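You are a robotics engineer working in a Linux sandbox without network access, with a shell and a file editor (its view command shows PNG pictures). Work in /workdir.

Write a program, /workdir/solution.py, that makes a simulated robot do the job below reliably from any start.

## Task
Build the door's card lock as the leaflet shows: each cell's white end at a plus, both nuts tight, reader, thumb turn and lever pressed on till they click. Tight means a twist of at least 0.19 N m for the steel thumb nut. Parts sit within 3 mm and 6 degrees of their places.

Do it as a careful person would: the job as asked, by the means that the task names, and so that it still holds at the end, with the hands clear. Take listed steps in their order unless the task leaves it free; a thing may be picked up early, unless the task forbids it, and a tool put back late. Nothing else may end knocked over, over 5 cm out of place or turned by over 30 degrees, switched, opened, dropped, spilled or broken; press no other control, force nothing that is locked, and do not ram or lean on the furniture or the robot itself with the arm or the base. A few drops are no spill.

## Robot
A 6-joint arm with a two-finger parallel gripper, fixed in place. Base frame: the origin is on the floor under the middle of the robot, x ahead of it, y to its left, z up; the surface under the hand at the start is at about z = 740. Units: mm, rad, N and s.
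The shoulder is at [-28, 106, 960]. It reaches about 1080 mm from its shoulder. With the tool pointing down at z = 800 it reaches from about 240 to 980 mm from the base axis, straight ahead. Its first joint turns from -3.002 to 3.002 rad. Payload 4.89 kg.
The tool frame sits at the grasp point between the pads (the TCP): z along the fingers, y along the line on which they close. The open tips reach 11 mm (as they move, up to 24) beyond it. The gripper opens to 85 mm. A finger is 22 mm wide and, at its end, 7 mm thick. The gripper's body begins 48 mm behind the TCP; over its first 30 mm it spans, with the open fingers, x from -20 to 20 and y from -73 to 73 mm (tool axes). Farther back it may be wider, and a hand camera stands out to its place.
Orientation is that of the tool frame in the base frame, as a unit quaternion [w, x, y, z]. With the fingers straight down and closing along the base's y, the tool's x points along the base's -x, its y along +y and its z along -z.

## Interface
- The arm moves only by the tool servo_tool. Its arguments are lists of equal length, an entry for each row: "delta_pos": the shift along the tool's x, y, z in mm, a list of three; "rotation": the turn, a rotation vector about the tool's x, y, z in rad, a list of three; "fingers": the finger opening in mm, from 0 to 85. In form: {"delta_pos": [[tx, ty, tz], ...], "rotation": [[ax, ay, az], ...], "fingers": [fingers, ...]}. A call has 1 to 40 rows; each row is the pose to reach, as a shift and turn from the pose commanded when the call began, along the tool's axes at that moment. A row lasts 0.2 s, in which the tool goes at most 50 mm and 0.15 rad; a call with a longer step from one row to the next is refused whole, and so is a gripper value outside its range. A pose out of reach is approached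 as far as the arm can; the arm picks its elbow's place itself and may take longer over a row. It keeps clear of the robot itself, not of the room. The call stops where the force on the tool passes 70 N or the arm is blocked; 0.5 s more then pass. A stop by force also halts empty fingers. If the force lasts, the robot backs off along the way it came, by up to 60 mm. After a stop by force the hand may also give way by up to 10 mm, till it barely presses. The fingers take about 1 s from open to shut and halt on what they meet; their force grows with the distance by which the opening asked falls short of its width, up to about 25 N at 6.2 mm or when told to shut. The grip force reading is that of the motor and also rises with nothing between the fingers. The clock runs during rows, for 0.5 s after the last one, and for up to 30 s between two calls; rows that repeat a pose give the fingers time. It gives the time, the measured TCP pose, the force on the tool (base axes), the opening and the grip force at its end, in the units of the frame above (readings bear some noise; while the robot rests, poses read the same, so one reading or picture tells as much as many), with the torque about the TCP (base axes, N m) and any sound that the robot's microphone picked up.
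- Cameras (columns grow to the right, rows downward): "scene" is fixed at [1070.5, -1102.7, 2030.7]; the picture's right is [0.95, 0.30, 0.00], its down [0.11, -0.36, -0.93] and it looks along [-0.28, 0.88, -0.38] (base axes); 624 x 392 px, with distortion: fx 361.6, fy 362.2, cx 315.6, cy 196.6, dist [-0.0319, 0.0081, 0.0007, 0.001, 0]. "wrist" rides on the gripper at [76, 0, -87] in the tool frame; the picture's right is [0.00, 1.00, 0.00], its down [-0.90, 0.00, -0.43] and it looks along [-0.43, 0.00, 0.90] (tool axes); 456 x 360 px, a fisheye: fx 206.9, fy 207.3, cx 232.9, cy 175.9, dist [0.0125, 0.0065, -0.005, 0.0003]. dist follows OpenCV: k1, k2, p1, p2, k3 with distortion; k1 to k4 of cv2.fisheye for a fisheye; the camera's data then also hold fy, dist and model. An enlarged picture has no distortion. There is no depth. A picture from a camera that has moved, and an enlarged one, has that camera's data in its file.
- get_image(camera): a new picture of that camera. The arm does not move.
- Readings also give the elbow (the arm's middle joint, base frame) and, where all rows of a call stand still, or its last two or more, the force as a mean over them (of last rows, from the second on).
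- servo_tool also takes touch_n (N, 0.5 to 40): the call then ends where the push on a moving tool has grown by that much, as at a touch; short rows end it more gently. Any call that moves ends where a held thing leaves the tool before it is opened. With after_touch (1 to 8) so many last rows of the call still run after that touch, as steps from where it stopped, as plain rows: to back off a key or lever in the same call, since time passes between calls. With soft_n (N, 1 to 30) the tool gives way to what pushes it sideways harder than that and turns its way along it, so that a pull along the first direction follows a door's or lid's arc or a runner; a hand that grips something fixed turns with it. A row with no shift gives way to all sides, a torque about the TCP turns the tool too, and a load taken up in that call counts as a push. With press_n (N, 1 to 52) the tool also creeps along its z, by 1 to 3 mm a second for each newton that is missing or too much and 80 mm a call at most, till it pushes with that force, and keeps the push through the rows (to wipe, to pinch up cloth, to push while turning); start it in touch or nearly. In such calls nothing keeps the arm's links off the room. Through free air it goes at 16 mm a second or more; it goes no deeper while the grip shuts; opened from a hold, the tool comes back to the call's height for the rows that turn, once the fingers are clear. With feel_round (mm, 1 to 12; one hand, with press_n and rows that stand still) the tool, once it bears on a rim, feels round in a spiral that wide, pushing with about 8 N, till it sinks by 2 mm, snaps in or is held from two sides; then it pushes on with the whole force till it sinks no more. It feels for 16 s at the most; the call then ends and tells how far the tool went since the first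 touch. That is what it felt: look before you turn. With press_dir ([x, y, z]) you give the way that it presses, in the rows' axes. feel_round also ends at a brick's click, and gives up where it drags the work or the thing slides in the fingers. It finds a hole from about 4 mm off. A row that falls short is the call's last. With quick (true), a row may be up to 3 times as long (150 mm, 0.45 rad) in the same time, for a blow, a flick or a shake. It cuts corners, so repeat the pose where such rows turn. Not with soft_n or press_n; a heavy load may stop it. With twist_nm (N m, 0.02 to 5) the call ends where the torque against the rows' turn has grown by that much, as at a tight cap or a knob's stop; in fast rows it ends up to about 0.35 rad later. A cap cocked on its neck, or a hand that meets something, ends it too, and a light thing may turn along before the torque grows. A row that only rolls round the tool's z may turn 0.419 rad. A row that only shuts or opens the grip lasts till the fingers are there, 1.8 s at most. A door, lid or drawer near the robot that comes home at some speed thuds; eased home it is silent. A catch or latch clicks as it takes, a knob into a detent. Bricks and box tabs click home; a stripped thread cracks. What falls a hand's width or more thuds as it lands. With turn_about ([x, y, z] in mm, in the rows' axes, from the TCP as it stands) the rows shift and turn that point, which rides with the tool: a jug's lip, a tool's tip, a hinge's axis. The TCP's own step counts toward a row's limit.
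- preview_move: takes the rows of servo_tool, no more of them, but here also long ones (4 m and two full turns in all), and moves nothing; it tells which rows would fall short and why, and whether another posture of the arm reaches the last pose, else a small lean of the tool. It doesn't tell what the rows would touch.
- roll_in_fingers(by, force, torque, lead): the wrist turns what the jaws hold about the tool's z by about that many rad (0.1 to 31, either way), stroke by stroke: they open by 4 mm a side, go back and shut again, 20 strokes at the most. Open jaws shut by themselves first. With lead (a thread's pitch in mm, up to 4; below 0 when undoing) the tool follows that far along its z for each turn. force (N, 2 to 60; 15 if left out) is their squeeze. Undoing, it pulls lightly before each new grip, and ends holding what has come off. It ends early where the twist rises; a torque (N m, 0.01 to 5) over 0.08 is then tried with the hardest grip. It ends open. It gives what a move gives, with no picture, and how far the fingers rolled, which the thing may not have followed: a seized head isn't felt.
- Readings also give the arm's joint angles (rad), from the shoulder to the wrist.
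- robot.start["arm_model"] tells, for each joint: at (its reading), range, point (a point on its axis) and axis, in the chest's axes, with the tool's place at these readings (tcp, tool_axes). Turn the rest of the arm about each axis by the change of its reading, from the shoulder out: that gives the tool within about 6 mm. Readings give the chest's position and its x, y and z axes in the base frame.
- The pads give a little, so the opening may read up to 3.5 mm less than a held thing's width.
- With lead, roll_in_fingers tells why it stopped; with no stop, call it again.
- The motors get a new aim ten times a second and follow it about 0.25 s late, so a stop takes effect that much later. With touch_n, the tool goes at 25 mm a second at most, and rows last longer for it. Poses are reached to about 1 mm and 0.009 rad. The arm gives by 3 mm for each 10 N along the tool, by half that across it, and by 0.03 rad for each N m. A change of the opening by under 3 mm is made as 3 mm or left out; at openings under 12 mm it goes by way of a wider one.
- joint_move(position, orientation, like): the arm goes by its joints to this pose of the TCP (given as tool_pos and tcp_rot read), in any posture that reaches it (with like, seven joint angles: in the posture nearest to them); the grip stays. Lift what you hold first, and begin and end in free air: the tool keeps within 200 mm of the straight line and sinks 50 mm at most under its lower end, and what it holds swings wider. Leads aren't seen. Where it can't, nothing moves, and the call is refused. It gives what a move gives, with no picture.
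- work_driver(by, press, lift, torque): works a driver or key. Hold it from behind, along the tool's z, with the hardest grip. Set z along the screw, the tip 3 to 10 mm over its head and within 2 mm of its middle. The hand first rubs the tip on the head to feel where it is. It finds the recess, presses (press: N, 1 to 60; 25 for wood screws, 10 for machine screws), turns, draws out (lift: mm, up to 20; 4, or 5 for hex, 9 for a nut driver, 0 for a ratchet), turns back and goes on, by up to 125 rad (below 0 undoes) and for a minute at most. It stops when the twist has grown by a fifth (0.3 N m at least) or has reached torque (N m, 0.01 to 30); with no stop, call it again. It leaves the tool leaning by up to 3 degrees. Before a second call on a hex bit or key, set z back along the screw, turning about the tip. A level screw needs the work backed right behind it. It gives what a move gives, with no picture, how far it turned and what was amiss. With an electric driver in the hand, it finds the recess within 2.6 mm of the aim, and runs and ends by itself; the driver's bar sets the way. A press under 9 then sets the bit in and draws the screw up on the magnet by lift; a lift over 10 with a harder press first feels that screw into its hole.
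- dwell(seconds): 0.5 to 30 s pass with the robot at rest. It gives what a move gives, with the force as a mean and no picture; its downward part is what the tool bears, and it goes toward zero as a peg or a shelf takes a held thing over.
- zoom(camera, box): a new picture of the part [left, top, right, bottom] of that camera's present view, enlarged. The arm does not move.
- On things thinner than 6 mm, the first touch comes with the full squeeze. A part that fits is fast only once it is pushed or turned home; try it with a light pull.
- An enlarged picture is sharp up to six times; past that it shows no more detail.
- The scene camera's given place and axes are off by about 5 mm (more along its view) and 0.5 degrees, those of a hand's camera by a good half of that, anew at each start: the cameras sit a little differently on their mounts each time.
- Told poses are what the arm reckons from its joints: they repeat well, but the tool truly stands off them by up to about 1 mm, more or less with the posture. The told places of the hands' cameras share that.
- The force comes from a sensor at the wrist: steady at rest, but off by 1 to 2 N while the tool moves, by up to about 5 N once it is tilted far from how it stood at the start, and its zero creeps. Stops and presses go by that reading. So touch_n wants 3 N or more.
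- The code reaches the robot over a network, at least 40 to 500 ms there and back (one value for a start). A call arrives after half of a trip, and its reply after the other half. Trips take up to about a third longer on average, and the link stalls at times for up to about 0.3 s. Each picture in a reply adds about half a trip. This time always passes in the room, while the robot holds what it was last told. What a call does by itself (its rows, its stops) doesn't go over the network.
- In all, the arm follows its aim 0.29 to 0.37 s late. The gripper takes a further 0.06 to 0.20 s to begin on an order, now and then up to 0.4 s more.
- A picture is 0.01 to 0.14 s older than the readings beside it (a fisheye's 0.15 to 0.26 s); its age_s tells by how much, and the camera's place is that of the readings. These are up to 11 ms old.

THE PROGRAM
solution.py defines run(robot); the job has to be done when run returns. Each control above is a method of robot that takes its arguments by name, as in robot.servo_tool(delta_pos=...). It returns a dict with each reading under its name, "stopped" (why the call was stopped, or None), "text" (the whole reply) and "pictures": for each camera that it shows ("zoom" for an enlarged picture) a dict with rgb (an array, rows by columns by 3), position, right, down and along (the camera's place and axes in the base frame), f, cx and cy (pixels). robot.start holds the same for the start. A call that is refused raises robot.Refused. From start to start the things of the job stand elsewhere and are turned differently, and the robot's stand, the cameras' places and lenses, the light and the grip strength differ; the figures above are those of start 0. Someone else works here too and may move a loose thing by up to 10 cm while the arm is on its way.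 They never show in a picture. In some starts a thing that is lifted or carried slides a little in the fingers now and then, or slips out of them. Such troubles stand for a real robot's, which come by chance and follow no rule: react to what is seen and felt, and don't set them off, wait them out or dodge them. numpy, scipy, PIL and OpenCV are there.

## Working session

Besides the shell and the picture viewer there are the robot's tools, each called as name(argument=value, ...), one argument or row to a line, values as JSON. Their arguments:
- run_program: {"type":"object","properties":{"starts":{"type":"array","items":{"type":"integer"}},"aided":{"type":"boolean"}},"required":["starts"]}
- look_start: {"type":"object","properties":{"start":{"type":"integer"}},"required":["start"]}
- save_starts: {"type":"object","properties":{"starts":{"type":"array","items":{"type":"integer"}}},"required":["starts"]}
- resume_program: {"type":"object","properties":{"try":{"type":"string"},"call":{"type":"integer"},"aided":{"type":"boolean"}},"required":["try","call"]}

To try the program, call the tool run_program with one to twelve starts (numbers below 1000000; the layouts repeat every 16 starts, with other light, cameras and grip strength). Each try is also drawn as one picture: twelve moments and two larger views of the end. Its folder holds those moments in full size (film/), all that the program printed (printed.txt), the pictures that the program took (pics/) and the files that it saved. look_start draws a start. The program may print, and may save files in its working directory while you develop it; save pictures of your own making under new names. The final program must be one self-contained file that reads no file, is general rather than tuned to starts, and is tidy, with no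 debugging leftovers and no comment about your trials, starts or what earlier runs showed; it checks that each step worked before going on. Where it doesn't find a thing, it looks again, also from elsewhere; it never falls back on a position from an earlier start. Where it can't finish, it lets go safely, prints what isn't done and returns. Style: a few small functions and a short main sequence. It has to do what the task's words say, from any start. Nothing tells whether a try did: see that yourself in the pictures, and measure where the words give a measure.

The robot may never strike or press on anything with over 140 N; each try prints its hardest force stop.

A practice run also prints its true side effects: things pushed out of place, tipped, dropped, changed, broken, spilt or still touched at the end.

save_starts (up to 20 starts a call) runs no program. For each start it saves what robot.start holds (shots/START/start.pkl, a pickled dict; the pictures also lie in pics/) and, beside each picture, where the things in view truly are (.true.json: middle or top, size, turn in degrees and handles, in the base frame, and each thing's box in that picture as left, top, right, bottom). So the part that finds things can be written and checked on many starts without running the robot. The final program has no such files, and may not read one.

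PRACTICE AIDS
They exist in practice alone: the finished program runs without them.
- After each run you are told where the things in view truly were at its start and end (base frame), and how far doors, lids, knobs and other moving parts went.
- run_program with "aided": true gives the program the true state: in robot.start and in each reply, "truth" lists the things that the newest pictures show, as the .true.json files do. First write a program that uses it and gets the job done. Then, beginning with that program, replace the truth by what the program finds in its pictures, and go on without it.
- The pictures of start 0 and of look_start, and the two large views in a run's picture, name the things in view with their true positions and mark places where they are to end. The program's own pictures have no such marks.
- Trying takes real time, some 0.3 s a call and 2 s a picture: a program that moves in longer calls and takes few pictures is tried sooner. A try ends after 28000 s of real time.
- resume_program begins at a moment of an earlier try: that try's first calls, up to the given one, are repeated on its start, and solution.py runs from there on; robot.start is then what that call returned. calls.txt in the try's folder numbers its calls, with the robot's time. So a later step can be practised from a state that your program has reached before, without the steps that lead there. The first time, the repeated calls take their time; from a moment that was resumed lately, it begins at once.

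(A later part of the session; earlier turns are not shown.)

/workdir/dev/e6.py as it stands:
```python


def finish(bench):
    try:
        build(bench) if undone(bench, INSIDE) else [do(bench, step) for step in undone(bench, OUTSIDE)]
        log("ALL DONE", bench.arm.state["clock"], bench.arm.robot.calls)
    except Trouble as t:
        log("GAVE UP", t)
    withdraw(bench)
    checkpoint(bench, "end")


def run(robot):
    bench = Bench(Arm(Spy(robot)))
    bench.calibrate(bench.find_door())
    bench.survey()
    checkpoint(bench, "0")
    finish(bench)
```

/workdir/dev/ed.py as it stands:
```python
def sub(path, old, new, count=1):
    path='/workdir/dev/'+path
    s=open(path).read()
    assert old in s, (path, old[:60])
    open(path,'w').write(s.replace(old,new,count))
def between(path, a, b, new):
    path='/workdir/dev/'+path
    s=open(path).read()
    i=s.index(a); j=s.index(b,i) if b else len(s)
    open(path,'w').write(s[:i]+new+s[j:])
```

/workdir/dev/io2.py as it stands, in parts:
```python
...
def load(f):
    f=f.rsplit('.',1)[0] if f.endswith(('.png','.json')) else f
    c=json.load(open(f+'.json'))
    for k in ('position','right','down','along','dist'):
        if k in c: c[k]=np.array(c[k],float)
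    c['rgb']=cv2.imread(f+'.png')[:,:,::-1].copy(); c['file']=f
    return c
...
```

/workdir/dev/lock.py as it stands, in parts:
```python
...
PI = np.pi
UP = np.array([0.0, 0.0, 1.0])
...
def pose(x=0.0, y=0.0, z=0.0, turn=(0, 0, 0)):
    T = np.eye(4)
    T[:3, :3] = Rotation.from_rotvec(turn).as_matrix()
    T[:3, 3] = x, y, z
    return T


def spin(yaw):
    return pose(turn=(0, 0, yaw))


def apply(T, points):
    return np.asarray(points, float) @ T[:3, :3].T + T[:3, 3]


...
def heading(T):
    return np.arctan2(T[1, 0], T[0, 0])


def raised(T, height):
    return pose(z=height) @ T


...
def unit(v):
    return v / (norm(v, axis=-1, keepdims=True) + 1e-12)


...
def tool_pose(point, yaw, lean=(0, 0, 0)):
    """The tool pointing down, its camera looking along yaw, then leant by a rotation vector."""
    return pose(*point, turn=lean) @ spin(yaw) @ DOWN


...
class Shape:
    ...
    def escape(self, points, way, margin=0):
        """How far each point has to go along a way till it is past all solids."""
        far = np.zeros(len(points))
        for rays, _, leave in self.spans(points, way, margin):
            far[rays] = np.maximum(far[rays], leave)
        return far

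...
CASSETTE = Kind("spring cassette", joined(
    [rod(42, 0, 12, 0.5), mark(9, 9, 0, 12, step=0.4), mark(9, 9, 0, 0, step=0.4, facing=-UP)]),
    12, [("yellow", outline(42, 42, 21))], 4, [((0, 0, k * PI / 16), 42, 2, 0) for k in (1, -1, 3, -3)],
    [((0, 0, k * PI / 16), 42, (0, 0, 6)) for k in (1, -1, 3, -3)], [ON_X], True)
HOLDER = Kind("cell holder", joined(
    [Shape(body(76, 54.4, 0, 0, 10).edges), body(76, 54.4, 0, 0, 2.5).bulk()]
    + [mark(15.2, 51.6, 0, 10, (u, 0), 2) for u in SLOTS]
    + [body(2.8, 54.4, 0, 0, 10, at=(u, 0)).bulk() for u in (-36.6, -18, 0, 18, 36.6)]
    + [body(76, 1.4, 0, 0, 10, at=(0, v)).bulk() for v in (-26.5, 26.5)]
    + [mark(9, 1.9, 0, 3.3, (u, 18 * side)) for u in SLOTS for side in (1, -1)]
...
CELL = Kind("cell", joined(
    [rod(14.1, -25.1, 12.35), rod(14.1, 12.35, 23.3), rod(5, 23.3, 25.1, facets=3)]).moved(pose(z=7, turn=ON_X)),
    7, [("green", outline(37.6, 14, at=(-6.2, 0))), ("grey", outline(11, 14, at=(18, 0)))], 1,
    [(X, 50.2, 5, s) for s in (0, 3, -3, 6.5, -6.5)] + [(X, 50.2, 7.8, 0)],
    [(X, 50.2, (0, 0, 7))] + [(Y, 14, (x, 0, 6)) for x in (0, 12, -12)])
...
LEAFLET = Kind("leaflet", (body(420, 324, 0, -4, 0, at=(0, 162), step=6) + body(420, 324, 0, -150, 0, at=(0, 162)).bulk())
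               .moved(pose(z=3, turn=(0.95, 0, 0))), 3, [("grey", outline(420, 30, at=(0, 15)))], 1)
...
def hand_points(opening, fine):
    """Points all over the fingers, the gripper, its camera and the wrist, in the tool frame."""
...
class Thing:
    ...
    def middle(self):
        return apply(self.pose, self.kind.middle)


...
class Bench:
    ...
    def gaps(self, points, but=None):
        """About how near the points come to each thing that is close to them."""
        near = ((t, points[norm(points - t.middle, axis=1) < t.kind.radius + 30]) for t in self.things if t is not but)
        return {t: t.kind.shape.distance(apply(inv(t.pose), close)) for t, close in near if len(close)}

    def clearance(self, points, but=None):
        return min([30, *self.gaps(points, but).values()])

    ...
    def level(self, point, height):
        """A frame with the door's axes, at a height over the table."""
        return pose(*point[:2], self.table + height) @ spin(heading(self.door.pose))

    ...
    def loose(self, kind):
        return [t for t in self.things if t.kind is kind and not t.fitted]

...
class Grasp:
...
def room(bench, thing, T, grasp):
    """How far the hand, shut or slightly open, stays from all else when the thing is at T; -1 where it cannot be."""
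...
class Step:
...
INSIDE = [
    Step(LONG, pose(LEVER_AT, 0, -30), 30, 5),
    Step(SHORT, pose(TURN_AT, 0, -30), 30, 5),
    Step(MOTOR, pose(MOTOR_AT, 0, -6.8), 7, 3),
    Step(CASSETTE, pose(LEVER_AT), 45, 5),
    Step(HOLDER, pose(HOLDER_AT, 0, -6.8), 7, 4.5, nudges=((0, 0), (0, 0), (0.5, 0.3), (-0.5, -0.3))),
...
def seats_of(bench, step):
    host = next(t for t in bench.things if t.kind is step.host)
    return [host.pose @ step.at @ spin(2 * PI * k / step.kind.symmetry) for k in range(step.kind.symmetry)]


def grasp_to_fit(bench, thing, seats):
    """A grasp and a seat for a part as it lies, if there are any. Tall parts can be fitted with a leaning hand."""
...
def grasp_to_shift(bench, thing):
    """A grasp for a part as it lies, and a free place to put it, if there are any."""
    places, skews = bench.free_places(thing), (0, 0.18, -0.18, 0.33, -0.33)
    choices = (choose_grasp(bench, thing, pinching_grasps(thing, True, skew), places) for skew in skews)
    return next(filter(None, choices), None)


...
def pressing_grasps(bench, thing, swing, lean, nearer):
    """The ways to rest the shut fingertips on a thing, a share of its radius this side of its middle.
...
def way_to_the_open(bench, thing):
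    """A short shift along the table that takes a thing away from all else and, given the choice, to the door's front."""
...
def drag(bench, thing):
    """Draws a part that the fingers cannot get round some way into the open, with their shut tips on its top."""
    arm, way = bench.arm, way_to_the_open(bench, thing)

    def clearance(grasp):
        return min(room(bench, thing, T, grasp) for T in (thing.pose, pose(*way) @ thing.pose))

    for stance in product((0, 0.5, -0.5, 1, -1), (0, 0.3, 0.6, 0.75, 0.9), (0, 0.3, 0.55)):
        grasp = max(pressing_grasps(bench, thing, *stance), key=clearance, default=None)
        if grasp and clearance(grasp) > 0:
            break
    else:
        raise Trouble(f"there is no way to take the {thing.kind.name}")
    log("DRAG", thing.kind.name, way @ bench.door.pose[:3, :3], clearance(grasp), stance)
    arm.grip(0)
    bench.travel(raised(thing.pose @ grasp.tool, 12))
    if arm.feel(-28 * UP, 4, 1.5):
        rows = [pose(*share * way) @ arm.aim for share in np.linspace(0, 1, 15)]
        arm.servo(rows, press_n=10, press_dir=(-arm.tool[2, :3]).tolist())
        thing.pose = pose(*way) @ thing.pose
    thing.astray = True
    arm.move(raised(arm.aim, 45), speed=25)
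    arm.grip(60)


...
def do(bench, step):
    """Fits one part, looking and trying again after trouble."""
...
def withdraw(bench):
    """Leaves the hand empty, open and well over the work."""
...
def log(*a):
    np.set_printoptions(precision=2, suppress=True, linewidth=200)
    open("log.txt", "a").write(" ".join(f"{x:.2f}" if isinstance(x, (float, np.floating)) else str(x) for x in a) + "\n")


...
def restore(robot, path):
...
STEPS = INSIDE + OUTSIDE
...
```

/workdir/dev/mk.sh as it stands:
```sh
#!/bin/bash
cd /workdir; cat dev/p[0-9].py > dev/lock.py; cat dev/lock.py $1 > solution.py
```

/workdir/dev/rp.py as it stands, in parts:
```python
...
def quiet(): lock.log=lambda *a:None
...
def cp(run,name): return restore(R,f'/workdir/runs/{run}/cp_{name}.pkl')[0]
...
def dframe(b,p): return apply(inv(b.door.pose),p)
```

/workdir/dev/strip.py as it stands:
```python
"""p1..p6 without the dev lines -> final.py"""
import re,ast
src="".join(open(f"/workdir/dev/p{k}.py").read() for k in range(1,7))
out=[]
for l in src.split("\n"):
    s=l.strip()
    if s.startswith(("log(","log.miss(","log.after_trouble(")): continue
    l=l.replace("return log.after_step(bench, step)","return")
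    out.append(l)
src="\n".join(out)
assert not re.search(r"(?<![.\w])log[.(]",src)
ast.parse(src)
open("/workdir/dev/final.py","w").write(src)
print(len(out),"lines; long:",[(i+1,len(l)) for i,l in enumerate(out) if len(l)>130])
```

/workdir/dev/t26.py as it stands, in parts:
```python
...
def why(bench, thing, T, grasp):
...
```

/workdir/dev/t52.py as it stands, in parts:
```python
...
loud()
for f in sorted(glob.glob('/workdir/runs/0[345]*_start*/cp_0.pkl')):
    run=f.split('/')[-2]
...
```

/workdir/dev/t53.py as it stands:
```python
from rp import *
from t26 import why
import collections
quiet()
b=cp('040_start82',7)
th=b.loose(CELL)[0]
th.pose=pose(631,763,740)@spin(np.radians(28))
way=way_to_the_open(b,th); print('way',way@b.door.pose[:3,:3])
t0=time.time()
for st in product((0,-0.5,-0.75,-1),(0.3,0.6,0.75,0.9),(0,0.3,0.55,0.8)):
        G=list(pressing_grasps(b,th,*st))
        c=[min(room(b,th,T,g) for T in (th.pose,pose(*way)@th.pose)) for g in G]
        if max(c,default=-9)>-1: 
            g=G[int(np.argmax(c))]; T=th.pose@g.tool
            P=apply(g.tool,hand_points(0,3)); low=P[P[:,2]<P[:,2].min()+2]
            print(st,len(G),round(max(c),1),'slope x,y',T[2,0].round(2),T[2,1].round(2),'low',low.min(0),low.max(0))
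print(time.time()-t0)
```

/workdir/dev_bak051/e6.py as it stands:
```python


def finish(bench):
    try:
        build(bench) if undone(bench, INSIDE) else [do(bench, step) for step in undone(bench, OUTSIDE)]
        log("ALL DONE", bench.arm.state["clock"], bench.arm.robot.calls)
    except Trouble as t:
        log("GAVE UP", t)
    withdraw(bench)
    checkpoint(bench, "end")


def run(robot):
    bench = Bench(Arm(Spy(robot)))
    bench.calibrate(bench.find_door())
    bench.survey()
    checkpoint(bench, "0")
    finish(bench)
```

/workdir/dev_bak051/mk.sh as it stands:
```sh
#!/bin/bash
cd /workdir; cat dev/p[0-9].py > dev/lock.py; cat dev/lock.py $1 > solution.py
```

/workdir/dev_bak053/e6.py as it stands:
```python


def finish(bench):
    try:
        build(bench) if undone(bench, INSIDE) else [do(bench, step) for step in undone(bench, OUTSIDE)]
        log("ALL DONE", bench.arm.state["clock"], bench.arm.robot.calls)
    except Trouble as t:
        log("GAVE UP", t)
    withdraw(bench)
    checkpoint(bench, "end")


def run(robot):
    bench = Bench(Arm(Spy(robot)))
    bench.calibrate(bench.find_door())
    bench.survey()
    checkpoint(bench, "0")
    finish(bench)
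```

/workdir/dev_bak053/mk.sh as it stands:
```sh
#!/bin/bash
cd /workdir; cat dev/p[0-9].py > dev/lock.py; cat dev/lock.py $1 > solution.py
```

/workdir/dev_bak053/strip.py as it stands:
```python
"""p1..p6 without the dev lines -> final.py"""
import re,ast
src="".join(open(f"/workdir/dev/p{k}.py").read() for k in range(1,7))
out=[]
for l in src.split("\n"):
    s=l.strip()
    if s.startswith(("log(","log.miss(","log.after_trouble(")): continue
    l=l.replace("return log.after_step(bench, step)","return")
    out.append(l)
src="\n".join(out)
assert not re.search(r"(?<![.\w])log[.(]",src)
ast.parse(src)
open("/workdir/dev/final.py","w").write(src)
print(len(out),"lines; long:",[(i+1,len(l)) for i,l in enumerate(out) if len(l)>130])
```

```bash
cd /workdir/dev && cat > ed55.py <<'E'
from ed import *
between('p6.py','def pressing_grasps(','def way_to_the_open(','''def pressing_grasps(bench, thing, swing, lean, nearer):
    """The ways to rest the shut fingertips on a thing, up to a share of its radius this side of its middle.

    The hand leans outward from the robot, or in a direction swung to one side of that.
    """
    kind, outward = thing.kind, apply(spin(swing), unit((thing.middle - bench.arm.AXIS) * [1, 1, 0]))
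    inner = np.maximum(np.ptp(kind.points, axis=0) / 2 - 5, 0)
    offset = np.clip(-nearer * kind.radius * outward @ thing.pose[:3, :3], -inner, inner)
    spot = bench.level(apply(thing.pose, kind.points.mean(0) + offset), 0)[:3, 3]
    for yaw in np.arange(0, 2 * PI, PI / 8):
        tool = tool_pose((0, 0, 0), yaw, lean * np.cross(outward, UP))
        points = apply(tool, hand_points(0, 3))
        tool = pose(*spot - points[points[:, 2] < points[:, 2].min() + 2].mean(0)) @ tool
        height = kind.shape.escape(apply(inv(thing.pose) @ tool, hand_points(5, 3)), thing.pose[2, :3]).max()
        if height > 1:
            yield Grasp(0, inv(thing.pose) @ raised(tool, height + 0.5), 0, np.eye(4))


''')
E
cat ed.py; python ed55.py && cat p[0-9].py > lock.py && grep -n "def pressing_grasps" -A24 p6.py && sed -i 's/(0.3,0.6,0.75,0.9),(0,0.3,0.55,0.8)/(0.3,0.6,0.75,0.9,1.05),(0,0.3,0.55,0.8)/' t53.py && python t53.py; python -c "
from rp import *
print(CELL.points.mean(0))"
```

```text
def sub(path, old, new, count=1):
    path='/workdir/dev/'+path
    s=open(path).read()
    assert old in s, (path, old[:60])
    open(path,'w').write(s.replace(old,new,count))
def between(path, a, b, new):
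    path='/workdir/dev/'+path
    s=open(path).read()
    i=s.index(a); j=s.index(b,i) if b else len(s)
    open(path,'w').write(s[:i]+new+s[j:])
107:def pressing_grasps(bench, thing, swing, lean, nearer):
108-    """The ways to rest the shut fingertips on a thing, up to a share of its radius this side of its middle.
109-
110-    The hand leans outward from the robot, or in a direction swung to one side of that.
111-    """
112-    kind, outward = thing.kind, apply(spin(swing), unit((thing.middle - bench.arm.AXIS) * [1, 1, 0]))
113-    inner = np.maximum(np.ptp(kind.points, axis=0) / 2 - 5, 0)
114-    offset = np.clip(-nearer * kind.radius * outward @ thing.pose[:3, :3], -inner, inner)
115-    spot = bench.level(apply(thing.pose, kind.points.mean(0) + offset), 0)[:3, 3]
116-    for yaw in np.arange(0, 2 * PI, PI / 8):
117-        tool = tool_pose((0, 0, 0), yaw, lean * np.cross(outward, UP))
118-        points = apply(tool, hand_points(0, 3))
119-        tool = pose(*spot - points[points[:, 2] < points[:, 2].min() + 2].mean(0)) @ tool
120-        height = kind.shape.escape(apply(inv(thing.pose) @ tool, hand_points(5, 3)), thing.pose[2, :3]).max()
121-        if height > 1:
122-            yield Grasp(0, inv(thing.pose) @ raised(tool, height + 0.5), 0, np.eye(4))
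123-
124-
125-def way_to_the_open(bench, thing):
126-    """A short shift along the table that takes a thing away from all else and, given the choice, to the door's front."""
127-    points, front = apply(thing.pose, thing.kind.points), apply(bench.door.pose, [0, -150, 0])
128-
129-    def cost(way):
130-        gaps = bench.gaps(points + way, thing).items()
131-        crowding = sum((30 - gap) ** 2 * (3 if t.fitted else 1) for t, gap in gaps if gap < 30)
way [-10.2  -33.48   0.  ]
(-0.5, 0.3, 0.55) 16 1.0 slope x,y 0.1 -0.28 low [-18.21 -11.27  14.67] [-12.12   8.6   16.66]
(-0.5, 0.3, 0.8) 16 3.0 slope x,y 0.1 -0.28 low [-23.48 -10.86  14.59] [-17.39   9.    16.58]
(-0.5, 0.6, 0.55) 16 -1.0 slope x,y 0.2 -0.53 low [-22.47  -3.68  15.66] [-11.09   4.93  17.53]
(-0.5, 0.6, 0.8) 16 1.0 slope x,y 0.2 -0.53 low [-27.75  -3.27  15.3 ] [-16.36   5.34  17.17]
(-0.5, 0.75, 0.8) 16 0.4 slope x,y -0.68 0.02 low [-22.19  -4.23  14.44] [-18.06  10.93  16.43]
(-0.5, 0.9, 0.8) 16 0.6 slope x,y 0.71 -0.33 low [-25.49  -5.01  15.38] [-17.67   5.91  17.34]
(-0.75, 0.3, 0.55) 16 0.6 slope x,y 0.17 -0.24 low [-17.45  -5.79  14.67] [-10.54   6.92  16.66]
(-0.75, 0.3, 0.8) 16 2.4 slope x,y 0.17 -0.24 low [-23.41  -5.79  14.67] [-16.5    6.92  16.66]
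(-0.75, 0.6, 0.55) 16 -0.9 slope x,y 0.32 -0.46 low [-21.81  -1.35  15.17] [-10.93   4.58  16.94]
(-0.75, 0.6, 0.8) 16 0.9 slope x,y 0.32 -0.46 low [-27.77  -1.35  15.17] [-16.88   4.58  16.94]
(-0.75, 0.75, 0.8) 16 0.5 slope x,y -0.39 0.56 low [-27.16   0.36  15.21] [-16.45   3.76  17.15]
(-0.75, 0.9, 0.55) 16 -0.0 slope x,y 0.66 -0.42 low [-20.55  -1.28  15.53] [-11.05   4.51  17.41]
(-0.75, 0.9, 0.8) 16 1.8 slope x,y 0.66 -0.42 low [-26.51  -1.28  15.53] [-17.01   4.51  17.41]
(-1, 0.3, 0.8) 16 0.8 slope x,y 0.22 -0.19 low [-22.07  -4.63  14.73] [-12.75   6.19  16.66]
(-1, 0.6, 0.8) 16 0.1 slope x,y 0.43 -0.37 low [-26.62  -0.2   15.42] [-13.49   4.    17.27]
(-1, 0.75, 0.55) 16 -0.9 slope x,y 0.52 -0.45 low [-19.78   0.03  15.6 ] [-8.82  3.32 17.43]
(-1, 0.75, 0.8) 16 0.9 slope x,y 0.52 -0.45 low [-25.5    0.03  15.6 ] [-14.54   3.32  17.43]
(-1, 0.9, 0.55) 16 0.6 slope x,y 0.74 -0.25 low [-21.52  -3.06  15.02] [-8.14  5.35 16.88]
(-1, 0.9, 0.8) 16 2.4 slope x,y 0.74 -0.25 low [-27.24  -3.06  15.02] [-13.86   5.35  16.88]
(-1, 1.05, 0.3) 16 1.0 slope x,y 0.82 -0.27 low [-13.6   -2.04  15.24] [-1.96  4.66 17.16]
(-1, 1.05, 0.55) 16 2.8 slope x,y 0.82 -0.27 low [-19.32  -2.04  15.24] [-7.68  4.66 17.16]
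(-1, 1.05, 0.8) 16 4.6 slope x,y 0.82 -0.27 low [-25.04  -2.04  15.24] [-13.4    4.66  17.16]
15.747147560119629
[ 0.14 -0.    7.  ]
```

```bash
cd /workdir/dev && python - <<'E'
from ed import *
sub('p6.py','(0, 0.3, 0.6, 0.75, 0.9), (0, 0.3, 0.55)):','(0, 0.3, 0.6, 0.75, 0.9), (0, 0.3, 0.55, 0.75)):')
E
cat p[0-9].py > lock.py; ls ../runs/043_start85 ../runs/044_start85 | head -30; cat > t55.py <<'E'
from rp import *
quiet()
import glob
f=sorted(glob.glob('/workdir/runs/04[034]_start85/cp_*.pkl')); print([x.split('runs/')[1] for x in f])
b=cp('040_start85',4)
th=b.loose(HOLDER)[0]
print(th.middle,dframe(b,th.middle))
for k in range(3):
    way=way_to_the_open(b,th); t0=time.time()
    cl=lambda g:min(room(b,th,T,g) for T in (th.pose,pose(*way)@th.pose))
    for st in product((0, 0.5, -0.5, 1, -1), (0, 0.3, 0.6, 0.75, 0.9), (0, 0.3, 0.55, 0.75)):
        g=max(pressing_grasps(b,th,*st),key=cl,default=None)
        if g and cl(g)>0:
            P=apply(g.tool,hand_points(0,3)); low=P[P[:,2]<P[:,2].min()+2]
            print(st,cl(g),low.min(0),low.max(0),time.time()-t0); break
    th.pose=pose(*way*.8)@th.pose
E
python t55.py
```

```text
../runs/043_start85:
calls.txt
film
film.png
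log.txt
pics
printed.txt
solution.py
texts.txt

../runs/044_start85:
calls.txt
cp_5.pkl
film
film.png
log.txt
pics
printed.txt
solution.py
texts.txt
['040_start85/cp_0.pkl', '040_start85/cp_1.pkl', '040_start85/cp_2.pkl', '040_start85/cp_3.pkl', '040_start85/cp_4.pkl', '040_start85/cp_end.pkl', '040_start85/cp_trouble143.pkl', '040_start85/cp_trouble163.pkl', '040_start85/cp_trouble171.pkl', '040_start85/cp_trouble179.pkl', '040_start85/cp_trouble187.pkl', '040_start85/cp_trouble198.pkl', '040_start85/cp_trouble212.pkl', '040_start85/cp_trouble223.pkl', '040_start85/cp_trouble231.pkl', '040_start85/cp_trouble239.pkl', '040_start85/cp_trouble247.pkl', '040_start85/cp_trouble258.pkl', '040_start85/cp_trouble266.pkl', '040_start85/cp_trouble277.pkl', '044_start85/cp_5.pkl']
[579.85 849.74 744.84] [-280.49  146.37  -44.88]
(0, 0.3, 0.55) 25.39431604948811 [-28.33  -5.13   8.75] [-20.84  16.94  10.73] 0.8021194934844971
(0, 0.3, 0) 30 [ -3.44 -12.13  10.6 ] [ 4.03  9.94 12.54] 0.3121657371520996
(0, 0.3, 0) 30 [-5.28 -8.81 10.21] [ 5.2  12.84 12.08] 0.3320345878601074
```

```bash
cd /workdir/dev && sed -i "s/b=cp('040_start85',4)/b=cp('040_start85','trouble171')/" t55.py && python t55.py | tail -4; cd /workdir && dev/mk.sh dev/e6.py
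```

```text
[621.69 915.12 744.84] [-297.01  222.22  -44.88]
(0, 0.75, 0.55) 10.64163331099509 [-28.85   6.06   8.18] [-21.29  15.    10.03] 2.6477127075195312
(0, 0.6, 0.3) 20.535065965293118 [-18.97   1.34   8.74] [-9.22 10.34 10.57] 1.493434190750122
(0, 0.6, 0) 26.21030572379343 [-8.73 -6.97 11.59] [ 6.27  8.38 13.43] 1.5188028812408447
```

run_program(
  starts=[242],
  aided=true,
)

```text
start 242: the program ran to its end; ended at 1711 s after 532 calls; force stops 0; side effects: none; picture: runs/055_start242/film.png
truly, at the start (base frame, mm): long spindle middle [867.0, 350.0, 783.0], turned -43.0 degrees; spring cassette middle [649.0, 207.0, 746.0], turned -5.0 degrees; clutch motor middle [987.0, 373.0, 750.0], turned 24.0 degrees; circuit board middle [341.0, 695.0, 746.0], turned 122.0 degrees; cell holder middle [421.0, 528.0, 745.0], turned 118.0 degrees; green cell middle [493.0, 789.0, 747.0], turned 73.0 degrees; green cell middle [529.0, 754.0, 747.0], turned 146.0 degrees; green cell middle [494.0, 600.0, 747.0], turned -26.0 degrees; green cell middle [564.0, 682.0, 747.0], turned -141.0 degrees; lock cover middle [479.0, 332.0, 754.0], turned -46.0 degrees; nylon bush middle [740.0, 227.0, 744.0], turned -11.0 degrees; steel thumb nut middle [460.0, 446.0, 747.0], turned 150.0 degrees; steel thumb nut middle [581.0, 436.0, 747.0], turned -99.0 degrees; card reader middle [776.0, 121.0, 747.0], turned 14.0 degrees; thumb turn middle [638.0, 329.0, 754.0], turned 69.0 degrees; lever handle middle [898.0, 252.0, 791.0], turned -43.0 degrees
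truly, at the end (base frame, mm): lock cover middle [675.0, 478.0, 795.0], turned -45.0 degrees; nylon bush middle [714.0, 438.0, 813.0], turned -53.0 degrees; steel thumb nut middle [572.0, 581.0, 816.0], turned 160.0 degrees; steel thumb nut middle [779.0, 374.0, 816.0], turned -138.0 degrees; card reader middle [610.0, 543.0, 813.0], turned -45.0 degrees; thumb turn middle [750.0, 402.0, 823.0], turned -45.0 degrees; lever handle middle [679.0, 402.0, 839.0], turned -45.0 degrees; leaflet middle [817.0, 630.0, 873.0], turned -44.0 degrees; spindle block middle [873.0, 289.0, 767.0], turned -43.0 degrees; cell rest middle [484.0, 682.0, 744.0], turned -45.0 degrees
long spindle: stopped in row 6: the held thing left the tool; the commanded pose is now the measured one
lock cover: stopped in row 10: the held thing left the tool; the commanded pose is now the measured one
thumb nut: stopped in row 10: the held thing left the tool; the commanded pose is now the measured one
thumb turn: stopped in row 9: the held thing left the tool; the commanded pose is now the measured one
```

```bash
cd /workdir; grep -v resid runs/055_start242/log.txt | grep "^inspect cell\|^examine cell\|^DRAG\|^SHIFT\|TROUBLE\|CHECKPOINT\|TRUTH cell\|leads\|ALL DONE" | cut -c1-170
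```

```text
CHECKPOINT 0 call 40
TROUBLE stopped in row 6: the held thing left the tool; the commanded pose is now the measured one call 48
CHECKPOINT trouble48 call 48
CHECKPOINT 1 call 75
CHECKPOINT 2 call 96
SHIFT clutch motor [ 247.71 -195.4   -50.  ]
CHECKPOINT 3 call 141
CHECKPOINT 4 call 158
inspect cell holder 0.91 0.94 [-0.53 -0.45  0.09]
TRUTH cell holder [-0.3  0.6  0.7] yaw 0 tilt 0
CHECKPOINT 5 call 178
CHECKPOINT 6 call 199
inspect cell 0.63 0.69 [ 0.58 -0.6   0.01]
TRUTH cell [ 0.9 -0.1  0.6] yaw 0 tilt 2
CHECKPOINT 7 call 221
inspect cell 0.81 0.83 [-0.91 -0.63  0.  ]
TRUTH cell [ 1.2 -0.1  0.6] yaw 0 tilt 9
CHECKPOINT 8 call 241
inspect cell 0.80 0.82 [-0.1   0.45 -0.  ]
TRUTH cell [0.2 1.2 0.6] yaw 1 tilt 0
CHECKPOINT 9 call 262
inspect cell 0.79 0.84 [ 0.28 -0.11  0.  ]
SHIFT cell [-215.75  -93.7   -50.07]
examine cell 0.74 [457.21 563.89 746.04] door [-215.02  -92.76  -43.13] tilt 0.03
TRUTH cell [-0.1  0.4  0.6] yaw 0 tilt 9
CHECKPOINT 10 call 299
TROUBLE stopped in row 10: the held thing left the tool; the commanded pose is now the measured one call 317
CHECKPOINT trouble317 call 317
CHECKPOINT 11 call 348
TROUBLE stopped in row 10: the held thing left the tool; the commanded pose is now the measured one call 358
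CHECKPOINT trouble358 call 358
CHECKPOINT 12 call 392
CHECKPOINT 13 call 418
CHECKPOINT 14 call 435
CHECKPOINT 15 call 459
TROUBLE stopped in row 9: the held thing left the tool; the commanded pose is now the measured one call 472
CHECKPOINT trouble472 call 472
CHECKPOINT 16 call 505
CHECKPOINT 17 call 530
ALL DONE 1705.10 530
CHECKPOINT end call 532
```

```bash
cd /workdir/dev && python - <<'E'
from rp import *
b=cp('055_start242',7)
for t in b.things: print(t.kind.name,t.middle,bool(t.fitted),t.astray)
E
cat > e14.py <<'E'


def run(robot):
    bench, _ = restore(robot, '/workdir/runs/055_start242/cp_7.pkl')
    bench.arm.aim, bench.arm.opening = bench.arm.tool, 57
    cell = min(bench.loose(CELL), key=lambda t: norm(t.middle - [529, 754, 747]))
    cell.pose, cell.astray = pose(631, 763, 740) @ spin(0.5), True
    global handiest
    handiest = lambda bench, step: cell
    try:
        do(bench, INSIDE[7])
    except Trouble as t:
        log("GAVE UP", t)
    withdraw(bench)
    print("".join(l for l in open("log.txt") if "resid" not in l))
E
cd /workdir && dev/mk.sh dev/e14.py
```

```text
door [674.79 477.29 780.1 ] True False
leaflet [813.64 632.3  872.81] False False
neighbours [669.5 482.6 839.1] False False
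lock cover [478.27 331.97 753.71] False False
card reader [774.89 120.87 746.25] False False
cell holder [609.61 542.64 787.32] True False
cell rest [482.27 682.86 740.7 ] False False
lever [898.1  252.37 790.51] False False
spindle block [872.47 289.53 767.55] False False
long spindle [714.17 438.11 796.59] True False
short spindle [749.41 402.46 790.08] True False
spring cassette [714.81 437.82 795.09] True False
circuit board [655.07 497.03 798.11] True False
clutch motor [683.24 468.92 792.3 ] True False
nylon bush [739.52 227.72 743.1 ] False False
thumb nut [458.38 445.98 746.1 ] False False
thumb nut [579.36 436.02 746.1 ] False False
thumb turn [636.82 329.56 753.01] False False
cell [562.2  682.28 746.16] False False
cell [590.76 561.54 792.43] True False
cell [527.41 753.79 746.15] False False
cell [492.75 599.55 746.16] False False
```

resume_program(
  try="054_start242",
  call=201,
  aided=true,
)

```text
start 242: the program ran to its end; ended at 818 s after 72 calls; force stops 0; side effects: none; picture: runs/056_start242/film.png
truly, at the start (base frame, mm): long spindle middle [867.0, 350.0, 783.0], turned -43.0 degrees; spring cassette middle [649.0, 207.0, 746.0], turned -5.0 degrees; clutch motor middle [987.0, 373.0, 750.0], turned 24.0 degrees; circuit board middle [341.0, 695.0, 746.0], turned 122.0 degrees; cell holder middle [421.0, 528.0, 745.0], turned 118.0 degrees; green cell middle [493.0, 789.0, 747.0], turned 73.0 degrees; green cell middle [529.0, 754.0, 747.0], turned 146.0 degrees; green cell middle [494.0, 600.0, 747.0], turned -26.0 degrees; green cell middle [564.0, 682.0, 747.0], turned -141.0 degrees; lock cover middle [479.0, 332.0, 754.0], turned -46.0 degrees; nylon bush middle [740.0, 227.0, 744.0], turned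 -11.0 degrees; steel thumb nut middle [460.0, 446.0, 747.0], turned 150.0 degrees; steel thumb nut middle [581.0, 436.0, 747.0], turned -99.0 degrees; card reader middle [776.0, 121.0, 747.0], turned 14.0 degrees; thumb turn middle [638.0, 329.0, 754.0], turned 69.0 degrees; lever handle middle [898.0, 252.0, 791.0], turned -43.0 degrees
truly, at the end (base frame, mm): long spindle middle [715.0, 438.0, 797.0], turned -45.0 degrees; short spindle middle [751.0, 402.0, 791.0], turned 45.0 degrees; spring cassette middle [715.0, 438.0, 796.0], turned -45.0 degrees; clutch motor middle [684.0, 469.0, 793.0], turned -45.0 degrees; circuit board middle [655.0, 497.0, 799.0], turned -45.0 degrees; cell holder middle [610.0, 542.0, 788.0], turned -45.0 degrees; green cell middle [591.0, 561.0, 793.0], turned 45.0 degrees; green cell middle [604.0, 549.0, 793.0], turned -135.0 degrees; green cell middle [494.0, 600.0, 747.0], turned -26.0 degrees; green cell middle [564.0, 682.0, 747.0], turned -141.0 degrees; lock cover middle [479.0, 332.0, 754.0], turned -46.0 degrees; nylon bush middle [740.0, 227.0, 744.0], turned -11.0 degrees; steel thumb nut middle [460.0, 446.0, 747.0], turned 150.0 degrees; steel thumb nut middle [581.0, 436.0, 747.0], turned -99.0 degrees; card reader middle [776.0, 121.0, 747.0], turned 14.0 degrees; thumb turn middle [638.0, 329.0, 754.0], turned 69.0 degrees
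cell: stopped in row 4: the held thing left the tool; the commanded pose is now the measured one
examine cell 0.78 [630.55 762.81 746.19] door [-233.29  170.46  -42.92] tilt 1.41
DRAG cell [-10.47 -33.4   -0.01] 0.71 (-0.5, 0.3, 0.55)
examine cell 0.73 [602.15 744.53 745.15] door [-240.42  137.45  -43.97] tilt 0.94
SHIFT cell [-216.38 -144.99  -50.09]
grasp [-19.42   2.15  32.09] width 14 lean 0.13 then 0.13 rest 0.00 cost 13.70 open 25
pregrasp cell 0.86 [-0.05 -0.05  0.03] z 0.10 tilt 0.14
   grip 13.90 14 [-1.5, 1.4, 0.2] [ 0.52  0.11 -0.33]
examine cell 0.77 [420.71 525.48 745.76] door [-213.63 -145.73  -43.43] tilt 0.17
grasp [ 3.   -0.   25.94] width 50.20 lean 0.00 then 0.00 rest 0.00 cost 0.30 open 59
pregrasp cell 0.74 [ 0.09 -0.08  0.  ] z 0.06 tilt 0.02
   grip 50.50 50.20 [-0.6, 0.4, -0.1] [ 0.07  0.09 -0.71]
TROUBLE stopped in row 4: the held thing left the tool; the commanded pose is now the measured one call 265
CHECKPOINT trouble265 call 265
   truth [([-118.0, -0.0, 4.0], 90, 2), ([-213.0, -146.0, -42.0], 80, 63), ([-215.0, -41.0, -42.0], 19, 0), ([-223.0, 66.0, -42.0], -96, 0)]
examine cell 0.78 [420.57 525.32 746.18] door [-213.62 -145.94  -43.01] tilt 1.42
grasp [ 3.   -0.   25.94] width 50.20 lean 0.00 then 0.00 rest 0.00 cost 0.30 open 59
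pregrasp cell 0.75 [-0.01  0.04  0.03] z 0.14 tilt 0.25
   grip 50.50 50.20 [-0.5, 0.5, 0.2] [ 0.07  0.71 -0.22]
   hold 0.99 0.98 [ 0.06 -0.42  0.12] [-0.01  0.01 -0.06] 50.50
   hold 0.91 0.86 [ 0.02 -0.05 -0.07] [-0.06  0.01  0.04] 50.50
   drift 0.87 [ 0.06 -0.46 -0.17] -0.10
   miss [ 0.33 -0.72 10.05] [-0.32 -0.32  0.01] [-0.9, 0.6, 0.4] 805.70
   miss [-0.24 -0.48  2.54] [-0.26 -0.17  0.01] [-0.7, 0.5, 1.1] 808.30
   hold 0.92 0.89 [-0.04 -0.05  0.04] [-0.17 -0.02 -0.05] 50.50
   drift 0.85 [ 0.41 -0.63 -0.12] -0.21
   height 2.49
   drift 0.82 [ 0.02 -0.44 -0.06] -0.03
   verify cell 0.84 [-0.09 -0.73  0.97] [ 0.   -0.18  0.11] 1.05 1.61
TRUTH cell [0.5 0.6 0.6] yaw 0 tilt 63
cpu 89.75 5503.11
CHECKPOINT 8 call 291
```

```bash
cd /workdir; nproc; cd dev; cat > t56.py <<'E'
from rp import *
import collections,sys,pickle
quiet()
part,parts,budget=int(sys.argv[1]),int(sys.argv[2]),float(sys.argv[3])
rng=np.random.default_rng(part+100)
runs={}
for f in sorted(glob.glob('/workdir/runs/0[345]*_start*/cp_0.pkl')):
    run=f.split('/')[-2]
    if int(run[:3])>=35: runs[int(run.split('start')[1])%16]=run
if part==0: print(sorted(runs))
def plan(b,th,step):
    seq=[]
    for _ in range(7):
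        if grasp_to_fit(b,th,seats_of(b,step)): return seq+['fit']
        if grasp_to_shift(b,th): return seq+['shift']
        way=way_to_the_open(b,th)
        cl=lambda g:min(room(b,th,T,g) for T in (th.pose,pose(*way)@th.pose))
        for st in product((0, 0.5, -0.5, 1, -1), (0, 0.3, 0.6, 0.75, 0.9), (0, 0.3, 0.55, 0.75)):
            g=max(pressing_grasps(b,th,*st),key=cl,default=None)
            if g and cl(g)>0: break
        else: return seq+['NONE']
        seq.append('drag' if st[0]==0 else 'swung'); th.pose=pose(*way*.9)@th.pose
    return seq+['LOOP']
t0=time.time(); C=collections.Counter()
while time.time()-t0<budget:
    run=list(runs.values())[rng.integers(len(runs))]
    b=cp(run,0)
    steps=[s for s in STEPS if not s.kind.stand]
    step=steps[rng.integers(len(steps))]
    for s in STEPS[:STEPS.index(step)]:
        L=b.loose(s.kind); t=L[rng.integers(len(L))]; t.pose=seats_of(b,s)[0]; t.fitted=s
    L=b.loose(step.kind); th=L[rng.integers(len(L))]
    if th.astray: continue
    a=rng.uniform(0,2*PI); d=rng.uniform(50,100)
    m=th.middle
    th.pose=pose(m[0]+d*np.cos(a),m[1]+d*np.sin(a),b.table)@spin(heading(th.pose)+rng.uniform(-.3,.3))@pose(*-th.kind.middle*[1,1,0])
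    P=apply(th.pose,np.vstack([th.kind.points,th.kind.points*[.5,.5,1],th.kind.points*[.1,.1,1]]))
    P[:,2]=np.maximum(P[:,2],b.table+1.5)
    dm=dframe(b,th.middle)
    if b.clearance(P,th)<3 or dm[1]<-290 or dm[0]>400: continue
    T0=th.pose.copy(); gaps={t.kind.name:round(float(g)) for t,g in b.gaps(P,th).items() if g<25}
    r=plan(b,th,step); C[r[-1],len(r)>1]+=1
    if r[-1] in('NONE','LOOP') or len(r)>2 or 'swung' in r:
        print(run,th.kind.name,dm[:2].round(),'reach',round(norm((apply(T0,th.kind.middle)-b.arm.AXIS)[:2])),gaps,r,flush=True)
        pickle.dump((run,STEPS.index(step),[(t.pose if t is not th else T0,STEPS.index(t.fitted) if t.fitted in STEPS else None) for t in b.things],b.things.index(th)),open(f'/tmp/fz_{part}_{sum(C.values())}.pkl','wb'))
print(C)
E
N=$(nproc); for k in $(seq 0 $((N-1))); do OMP_NUM_THREADS=1 OPENBLAS_NUM_THREADS=1 python t56.py $k $N 420 > /tmp/fz$k.txt 2>&1 & done; wait; cat /tmp/fz?.txt | cut -c1-200
```

```text
2
[0, 1, 2, 3, 4, 5, 6, 7, 8, 9, 10, 11, 12, 13, 14, 15]
055_start242 clutch motor [365. 202.] reach 1078 {} ['drag', 'drag', 'shift']
040_start85 spring cassette [274. 200.] reach 1073 {} ['NONE']
040_start80 cell [-192.  175.] reach 1017 {'leaflet': 11} ['NONE']
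038_start65 cell [-280.  264.] reach 1108 {} ['NONE']
040_start85 spring cassette [276. 204.] reach 1076 {} ['NONE']
038_start68 cell [-322.  212.] reach 1070 {} ['NONE']
Counter({('fit', False): 284, ('shift', False): 45, ('shift', True): 7, ('NONE', False): 5})
038_start65 cell [-251.  280.] reach 1116 {} ['NONE']
038_start65 cell [-303.  273.] reach 1123 {} ['NONE']
038_start67 cell [-265.  254.] reach 1040 {} ['NONE']
040_start85 cell holder [-271.  232.] reach 1078 {} ['drag', 'drag', 'drag', 'shift']
038_start68 cell [-316.  221.] reach 1077 {} ['NONE']
055_start242 clutch motor [380. 176.] reach 1062 {} ['drag', 'drag', 'shift']
038_start68 cell [-336.  200.] reach 1063 {} ['drag', 'drag', 'drag', 'drag', 'drag', 'drag', 'drag', 'LOOP']
040_start90 cell [-245.  274.] reach 1076 {'leaflet': 6} ['NONE']
040_start80 cell [-219.  185.] reach 1032 {} ['drag', 'drag', 'shift']
040_start94 cell [-357.  223.] reach 1077 {} ['NONE']
038_start67 cell [-289.  261.] reach 1051 {} ['NONE']
Counter({('fit', False): 246, ('shift', False): 33, ('NONE', False): 7, ('shift', True): 4, ('LOOP', True): 1})
```

```bash
cd /workdir/dev; cat > t57.py <<'E'
from rp import *
from t26 import why
import collections,pickle
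quiet()
def case(f):
    run,k,th_list,i=pickle.load(open(f,'rb'))
    b=cp(run,0)
    for t,(T,s) in zip(b.things,th_list):
        t.pose=T
        if s is not None: t.fitted=STEPS[s]
    return run,b,b.things[i],STEPS[k]
if __name__=='__main__':
  for f in sorted(glob.glob('/tmp/fz_*.pkl')):
    run,b,th,step=case(f)
    if th.kind not in (CELL,CASSETTE): continue
    way=way_to_the_open(b,th); L=b.loose(LEAFLET)[0]
    out=unit((th.middle-b.arm.AXIS)*[1,1,0])
    print(run,th.kind.name,dframe(b,th.middle)[:2].round(),'in leaflet',apply(inv(L.pose),th.middle)[:2].round(),round(norm((th.middle-b.arm.AXIS)[:2])),'way·out',round(way@out))
    for lean in (0.6,0.75,0.9,1.05):
        G=[g for sw in (0,.5,-.5) for g in pressing_grasps(b,th,sw,lean,.75)]
        print('   ',lean,dict(collections.Counter(why(b,th,th.pose,g) for g in G)))
E
python t57.py
```

```text
040_start85 spring cassette [274. 200.] in leaflet [271. 117.] 1073 way·out -35
    0.6 {'reach': 48}
    0.75 {'leaflet': 9, 'handy': 16, 'reach': 23}
    0.9 {'reach': 20, 'joints': 6, 'handy': 22}
    1.05 {'reach': 18, 'handy': 25, 'joints': 4}
040_start80 cell [-192.  175.] in leaflet [-244.   82.] 1017 way·out 27
    0.6 {'leaflet': 41, 'reach': 3, 'ok': 4}
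    0.75 {'leaflet': 25, 'handy': 16, 'reach': 3, 'ok': 4}
    0.9 {'handy': 22, 'reach': 11, 'joints': 10, 'leaflet': 4}
    1.05 {'handy': 22, 'reach': 16, 'joints': 8}
038_start65 cell [-280.  264.] in leaflet [-296.  147.] 1108 way·out -33
    0.6 {'reach': 48}
    0.75 {'reach': 34, 'handy': 14}
    0.9 {'reach': 26, 'handy': 22}
    1.05 {'reach': 24, 'handy': 24}
040_start85 spring cassette [276. 204.] in leaflet [273. 120.] 1076 way·out -35
    0.6 {'reach': 48}
    0.75 {'leaflet': 5, 'reach': 27, 'handy': 16}
    0.9 {'reach': 22, 'joints': 4, 'handy': 22}
    1.05 {'reach': 20, 'handy': 25, 'joints': 2}
038_start68 cell [-322.  212.] in leaflet [-328.   98.] 1070 way·out -10
    0.6 {'reach': 48}
    0.75 {'reach': 34, 'handy': 14}
    0.9 {'handy': 22, 'reach': 23, 'joints': 2}
    1.05 {'handy': 24, 'reach': 23, 'joints': 1}
038_start68 cell [-316.  221.] in leaflet [-322.  107.] 1077 way·out 4
    0.6 {'reach': 48}
    0.75 {'reach': 34, 'handy': 14}
    0.9 {'handy': 22, 'reach': 25}
    1.05 {'handy': 24, 'reach': 23, 'joints': 1}
038_start68 cell [-336.  200.] in leaflet [-342.   87.] 1063 way·out -7
    0.6 {'reach': 48}
    0.75 {'reach': 33, 'ok': 1, 'handy': 14}
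    0.9 {'handy': 22, 'reach': 22, 'joints': 2}
    1.05 {'handy': 25, 'reach': 21, 'joints': 1}
040_start90 cell [-245.  274.] in leaflet [-241.  162.] 1076 way·out 12
    0.6 {'reach': 48}
    0.75 {'reach': 34, 'handy': 14}
    0.9 {'handy': 22, 'reach': 23, 'joints': 1}
    1.05 {'handy': 23, 'reach': 21, 'joints': 3}
040_start80 cell [-219.  185.] in leaflet [-270.   93.] 1032 way·out -34
    0.6 {'ok': 23, 'leaflet': 20, 'reach': 5}
    0.75 {'ok': 20, 'door': 2, 'handy': 14, 'reach': 3, 'leaflet': 9}
    0.9 {'handy': 22, 'reach': 13, 'joints': 11, 'leaflet': 1}
    1.05 {'handy': 23, 'reach': 15, 'joints': 9}
040_start94 cell [-357.  223.] in leaflet [-392.   99.] 1077 way·out -30
    0.6 {'reach': 48}
    0.75 {'reach': 34, 'handy': 14}
    0.9 {'handy': 22, 'reach': 24, 'joints': 2}
    1.05 {'handy': 24, 'reach': 23, 'joints': 1}
038_start67 cell [-289.  261.] in leaflet [-287.  148.] 1051 way·out -25
    0.6 {'reach': 48}
    0.75 {'leaflet': 20, 'handy': 16, 'reach': 12}
    0.9 {'handy': 22, 'reach': 17, 'joints': 8}
    1.05 {'handy': 22, 'reach': 18, 'joints': 6}
038_start65 cell [-303.  273.] in leaflet [-319.  156.] 1123 way·out -34
    0.6 {'reach': 48}
    0.75 {'reach': 34, 'handy': 14}
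    0.9 {'reach': 26, 'handy': 22}
    1.05 {'reach': 22, 'handy': 25}
038_start67 cell [-265.  254.] in leaflet [-263.  140.] 1040 way·out 26
    0.6 {'leaflet': 17, 'reach': 31}
    0.75 {'leaflet': 29, 'handy': 14, 'reach': 3, 'ok': 2}
    0.9 {'handy': 22, 'reach': 13, 'joints': 13}
    1.05 {'handy': 23, 'reach': 17, 'joints': 7}
038_start65 cell [-251.  280.] in leaflet [-268.  162.] 1116 way·out -35
    0.6 {'reach': 48}
    0.75 {'reach': 34, 'handy': 14}
    0.9 {'reach': 26, 'handy': 22}
    1.05 {'reach': 24, 'handy': 24}
```

```bash
cd /workdir && (cd dev && cat p[0-9].py > lock.py) && python dev/strip.py && cp dev/final.py solution.py && cp dev/final.py final_057.py && diff final_053.py solution.py; python -m pyflakes solution.py 2>&1 | head; grep -n "log\b\|open(\|truth\|pickle" solution.py | head; awk 'length>125' solution.py | wc -l; sed -n 1,30p solution.py
```

```text
1620 lines; long: []
1442,1445c1442,1450
< def pressing_grasps(bench, thing, lean, nearer):
<     """The ways to rest the shut fingertips on a thing, leaning outward, a share of its radius this side of its middle."""
<     outward = unit((thing.middle - bench.arm.AXIS) * [1, 1, 0])
<     spot = bench.level(apply(thing.pose, thing.kind.points.mean(0)) - nearer * thing.kind.radius * outward, 0)[:3, 3]
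---
> def pressing_grasps(bench, thing, swing, lean, nearer):
>     """The ways to rest the shut fingertips on a thing, up to a share of its radius this side of its middle.
> 
>     The hand leans outward from the robot, or in a direction swung to one side of that.
>     """
>     kind, outward = thing.kind, apply(spin(swing), unit((thing.middle - bench.arm.AXIS) * [1, 1, 0]))
>     inner = np.maximum(np.ptp(kind.points, axis=0) / 2 - 5, 0)
>     offset = np.clip(-nearer * kind.radius * outward @ thing.pose[:3, :3], -inner, inner)
>     spot = bench.level(apply(thing.pose, kind.points.mean(0) + offset), 0)[:3, 3]
1450c1455
<         height = thing.kind.shape.escape(apply(inv(thing.pose) @ tool, hand_points(5, 3)), thing.pose[2, :3]).max()
---
>         height = kind.shape.escape(apply(inv(thing.pose) @ tool, hand_points(5, 3)), thing.pose[2, :3]).max()
1464a1470,1471
>     if thing.kind is CELL:  # sideways it would roll from under the fingers
>         turns = heading(thing.pose) + np.array([0, PI])
1475,1476c1482,1483
<     for lean, nearer in product((0, 0.3, 0.6, 0.75, 0.9), (0, 0.3, 0.55)):
<         grasp = max(pressing_grasps(bench, thing, lean, nearer), key=clearance, default=None)
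---
>     for stance in product((0, 0.5, -0.5, 1, -1), (0, 0.3, 0.6, 0.75, 0.9), (0, 0.3, 0.55, 0.75)):
>         grasp = max(pressing_grasps(bench, thing, *stance), key=clearance, default=None)
python3.13: No module named pyflakes
457:    r, g, b = np.moveaxis(np.log(rgb + 12), 2, 0)
466:    logs = np.log(np.vstack([view.rgb[::4, ::4].reshape(-1, 3) for view in views]) + 12)
486:        dy, dx = np.gradient(np.log(rgb + 20), axis=(0, 1))
722:            red, green, _ = np.log(view.rgb[tuple(np.int32(view.pixels(local).round()).T[::-1])] + 12).T
913:    def in_the_open(self, point):
996:            if merit > 0.8 and self.in_the_open(place) and all(norm((place - other)[:2]) > 30 for other in places):
1460:def way_to_the_open(bench, thing):
1477:    arm, way = bench.arm, way_to_the_open(bench, thing)
0
"""Builds the door's card lock as the leaflet shows.

Every part is a small 3D model that is found and fitted in the hand camera's pictures.
Poses are 4 x 4 matrices in the base frame; lengths are in mm, angles in rad.
"""
from dataclasses import dataclass, field
from functools import lru_cache
from itertools import product

import cv2
import numpy as np
from numpy.linalg import inv, norm
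from scipy.spatial.transform import Rotation

PI = np.pi
UP = np.array([0.0, 0.0, 1.0])
TABLE = 740.0
CHANCE = np.random.default_rng(0)


class Trouble(Exception):
    """A step did not work out."""


class Lost(Trouble):
    """A thing was not found."""


# ---------------------------------------------------------------- poses
```

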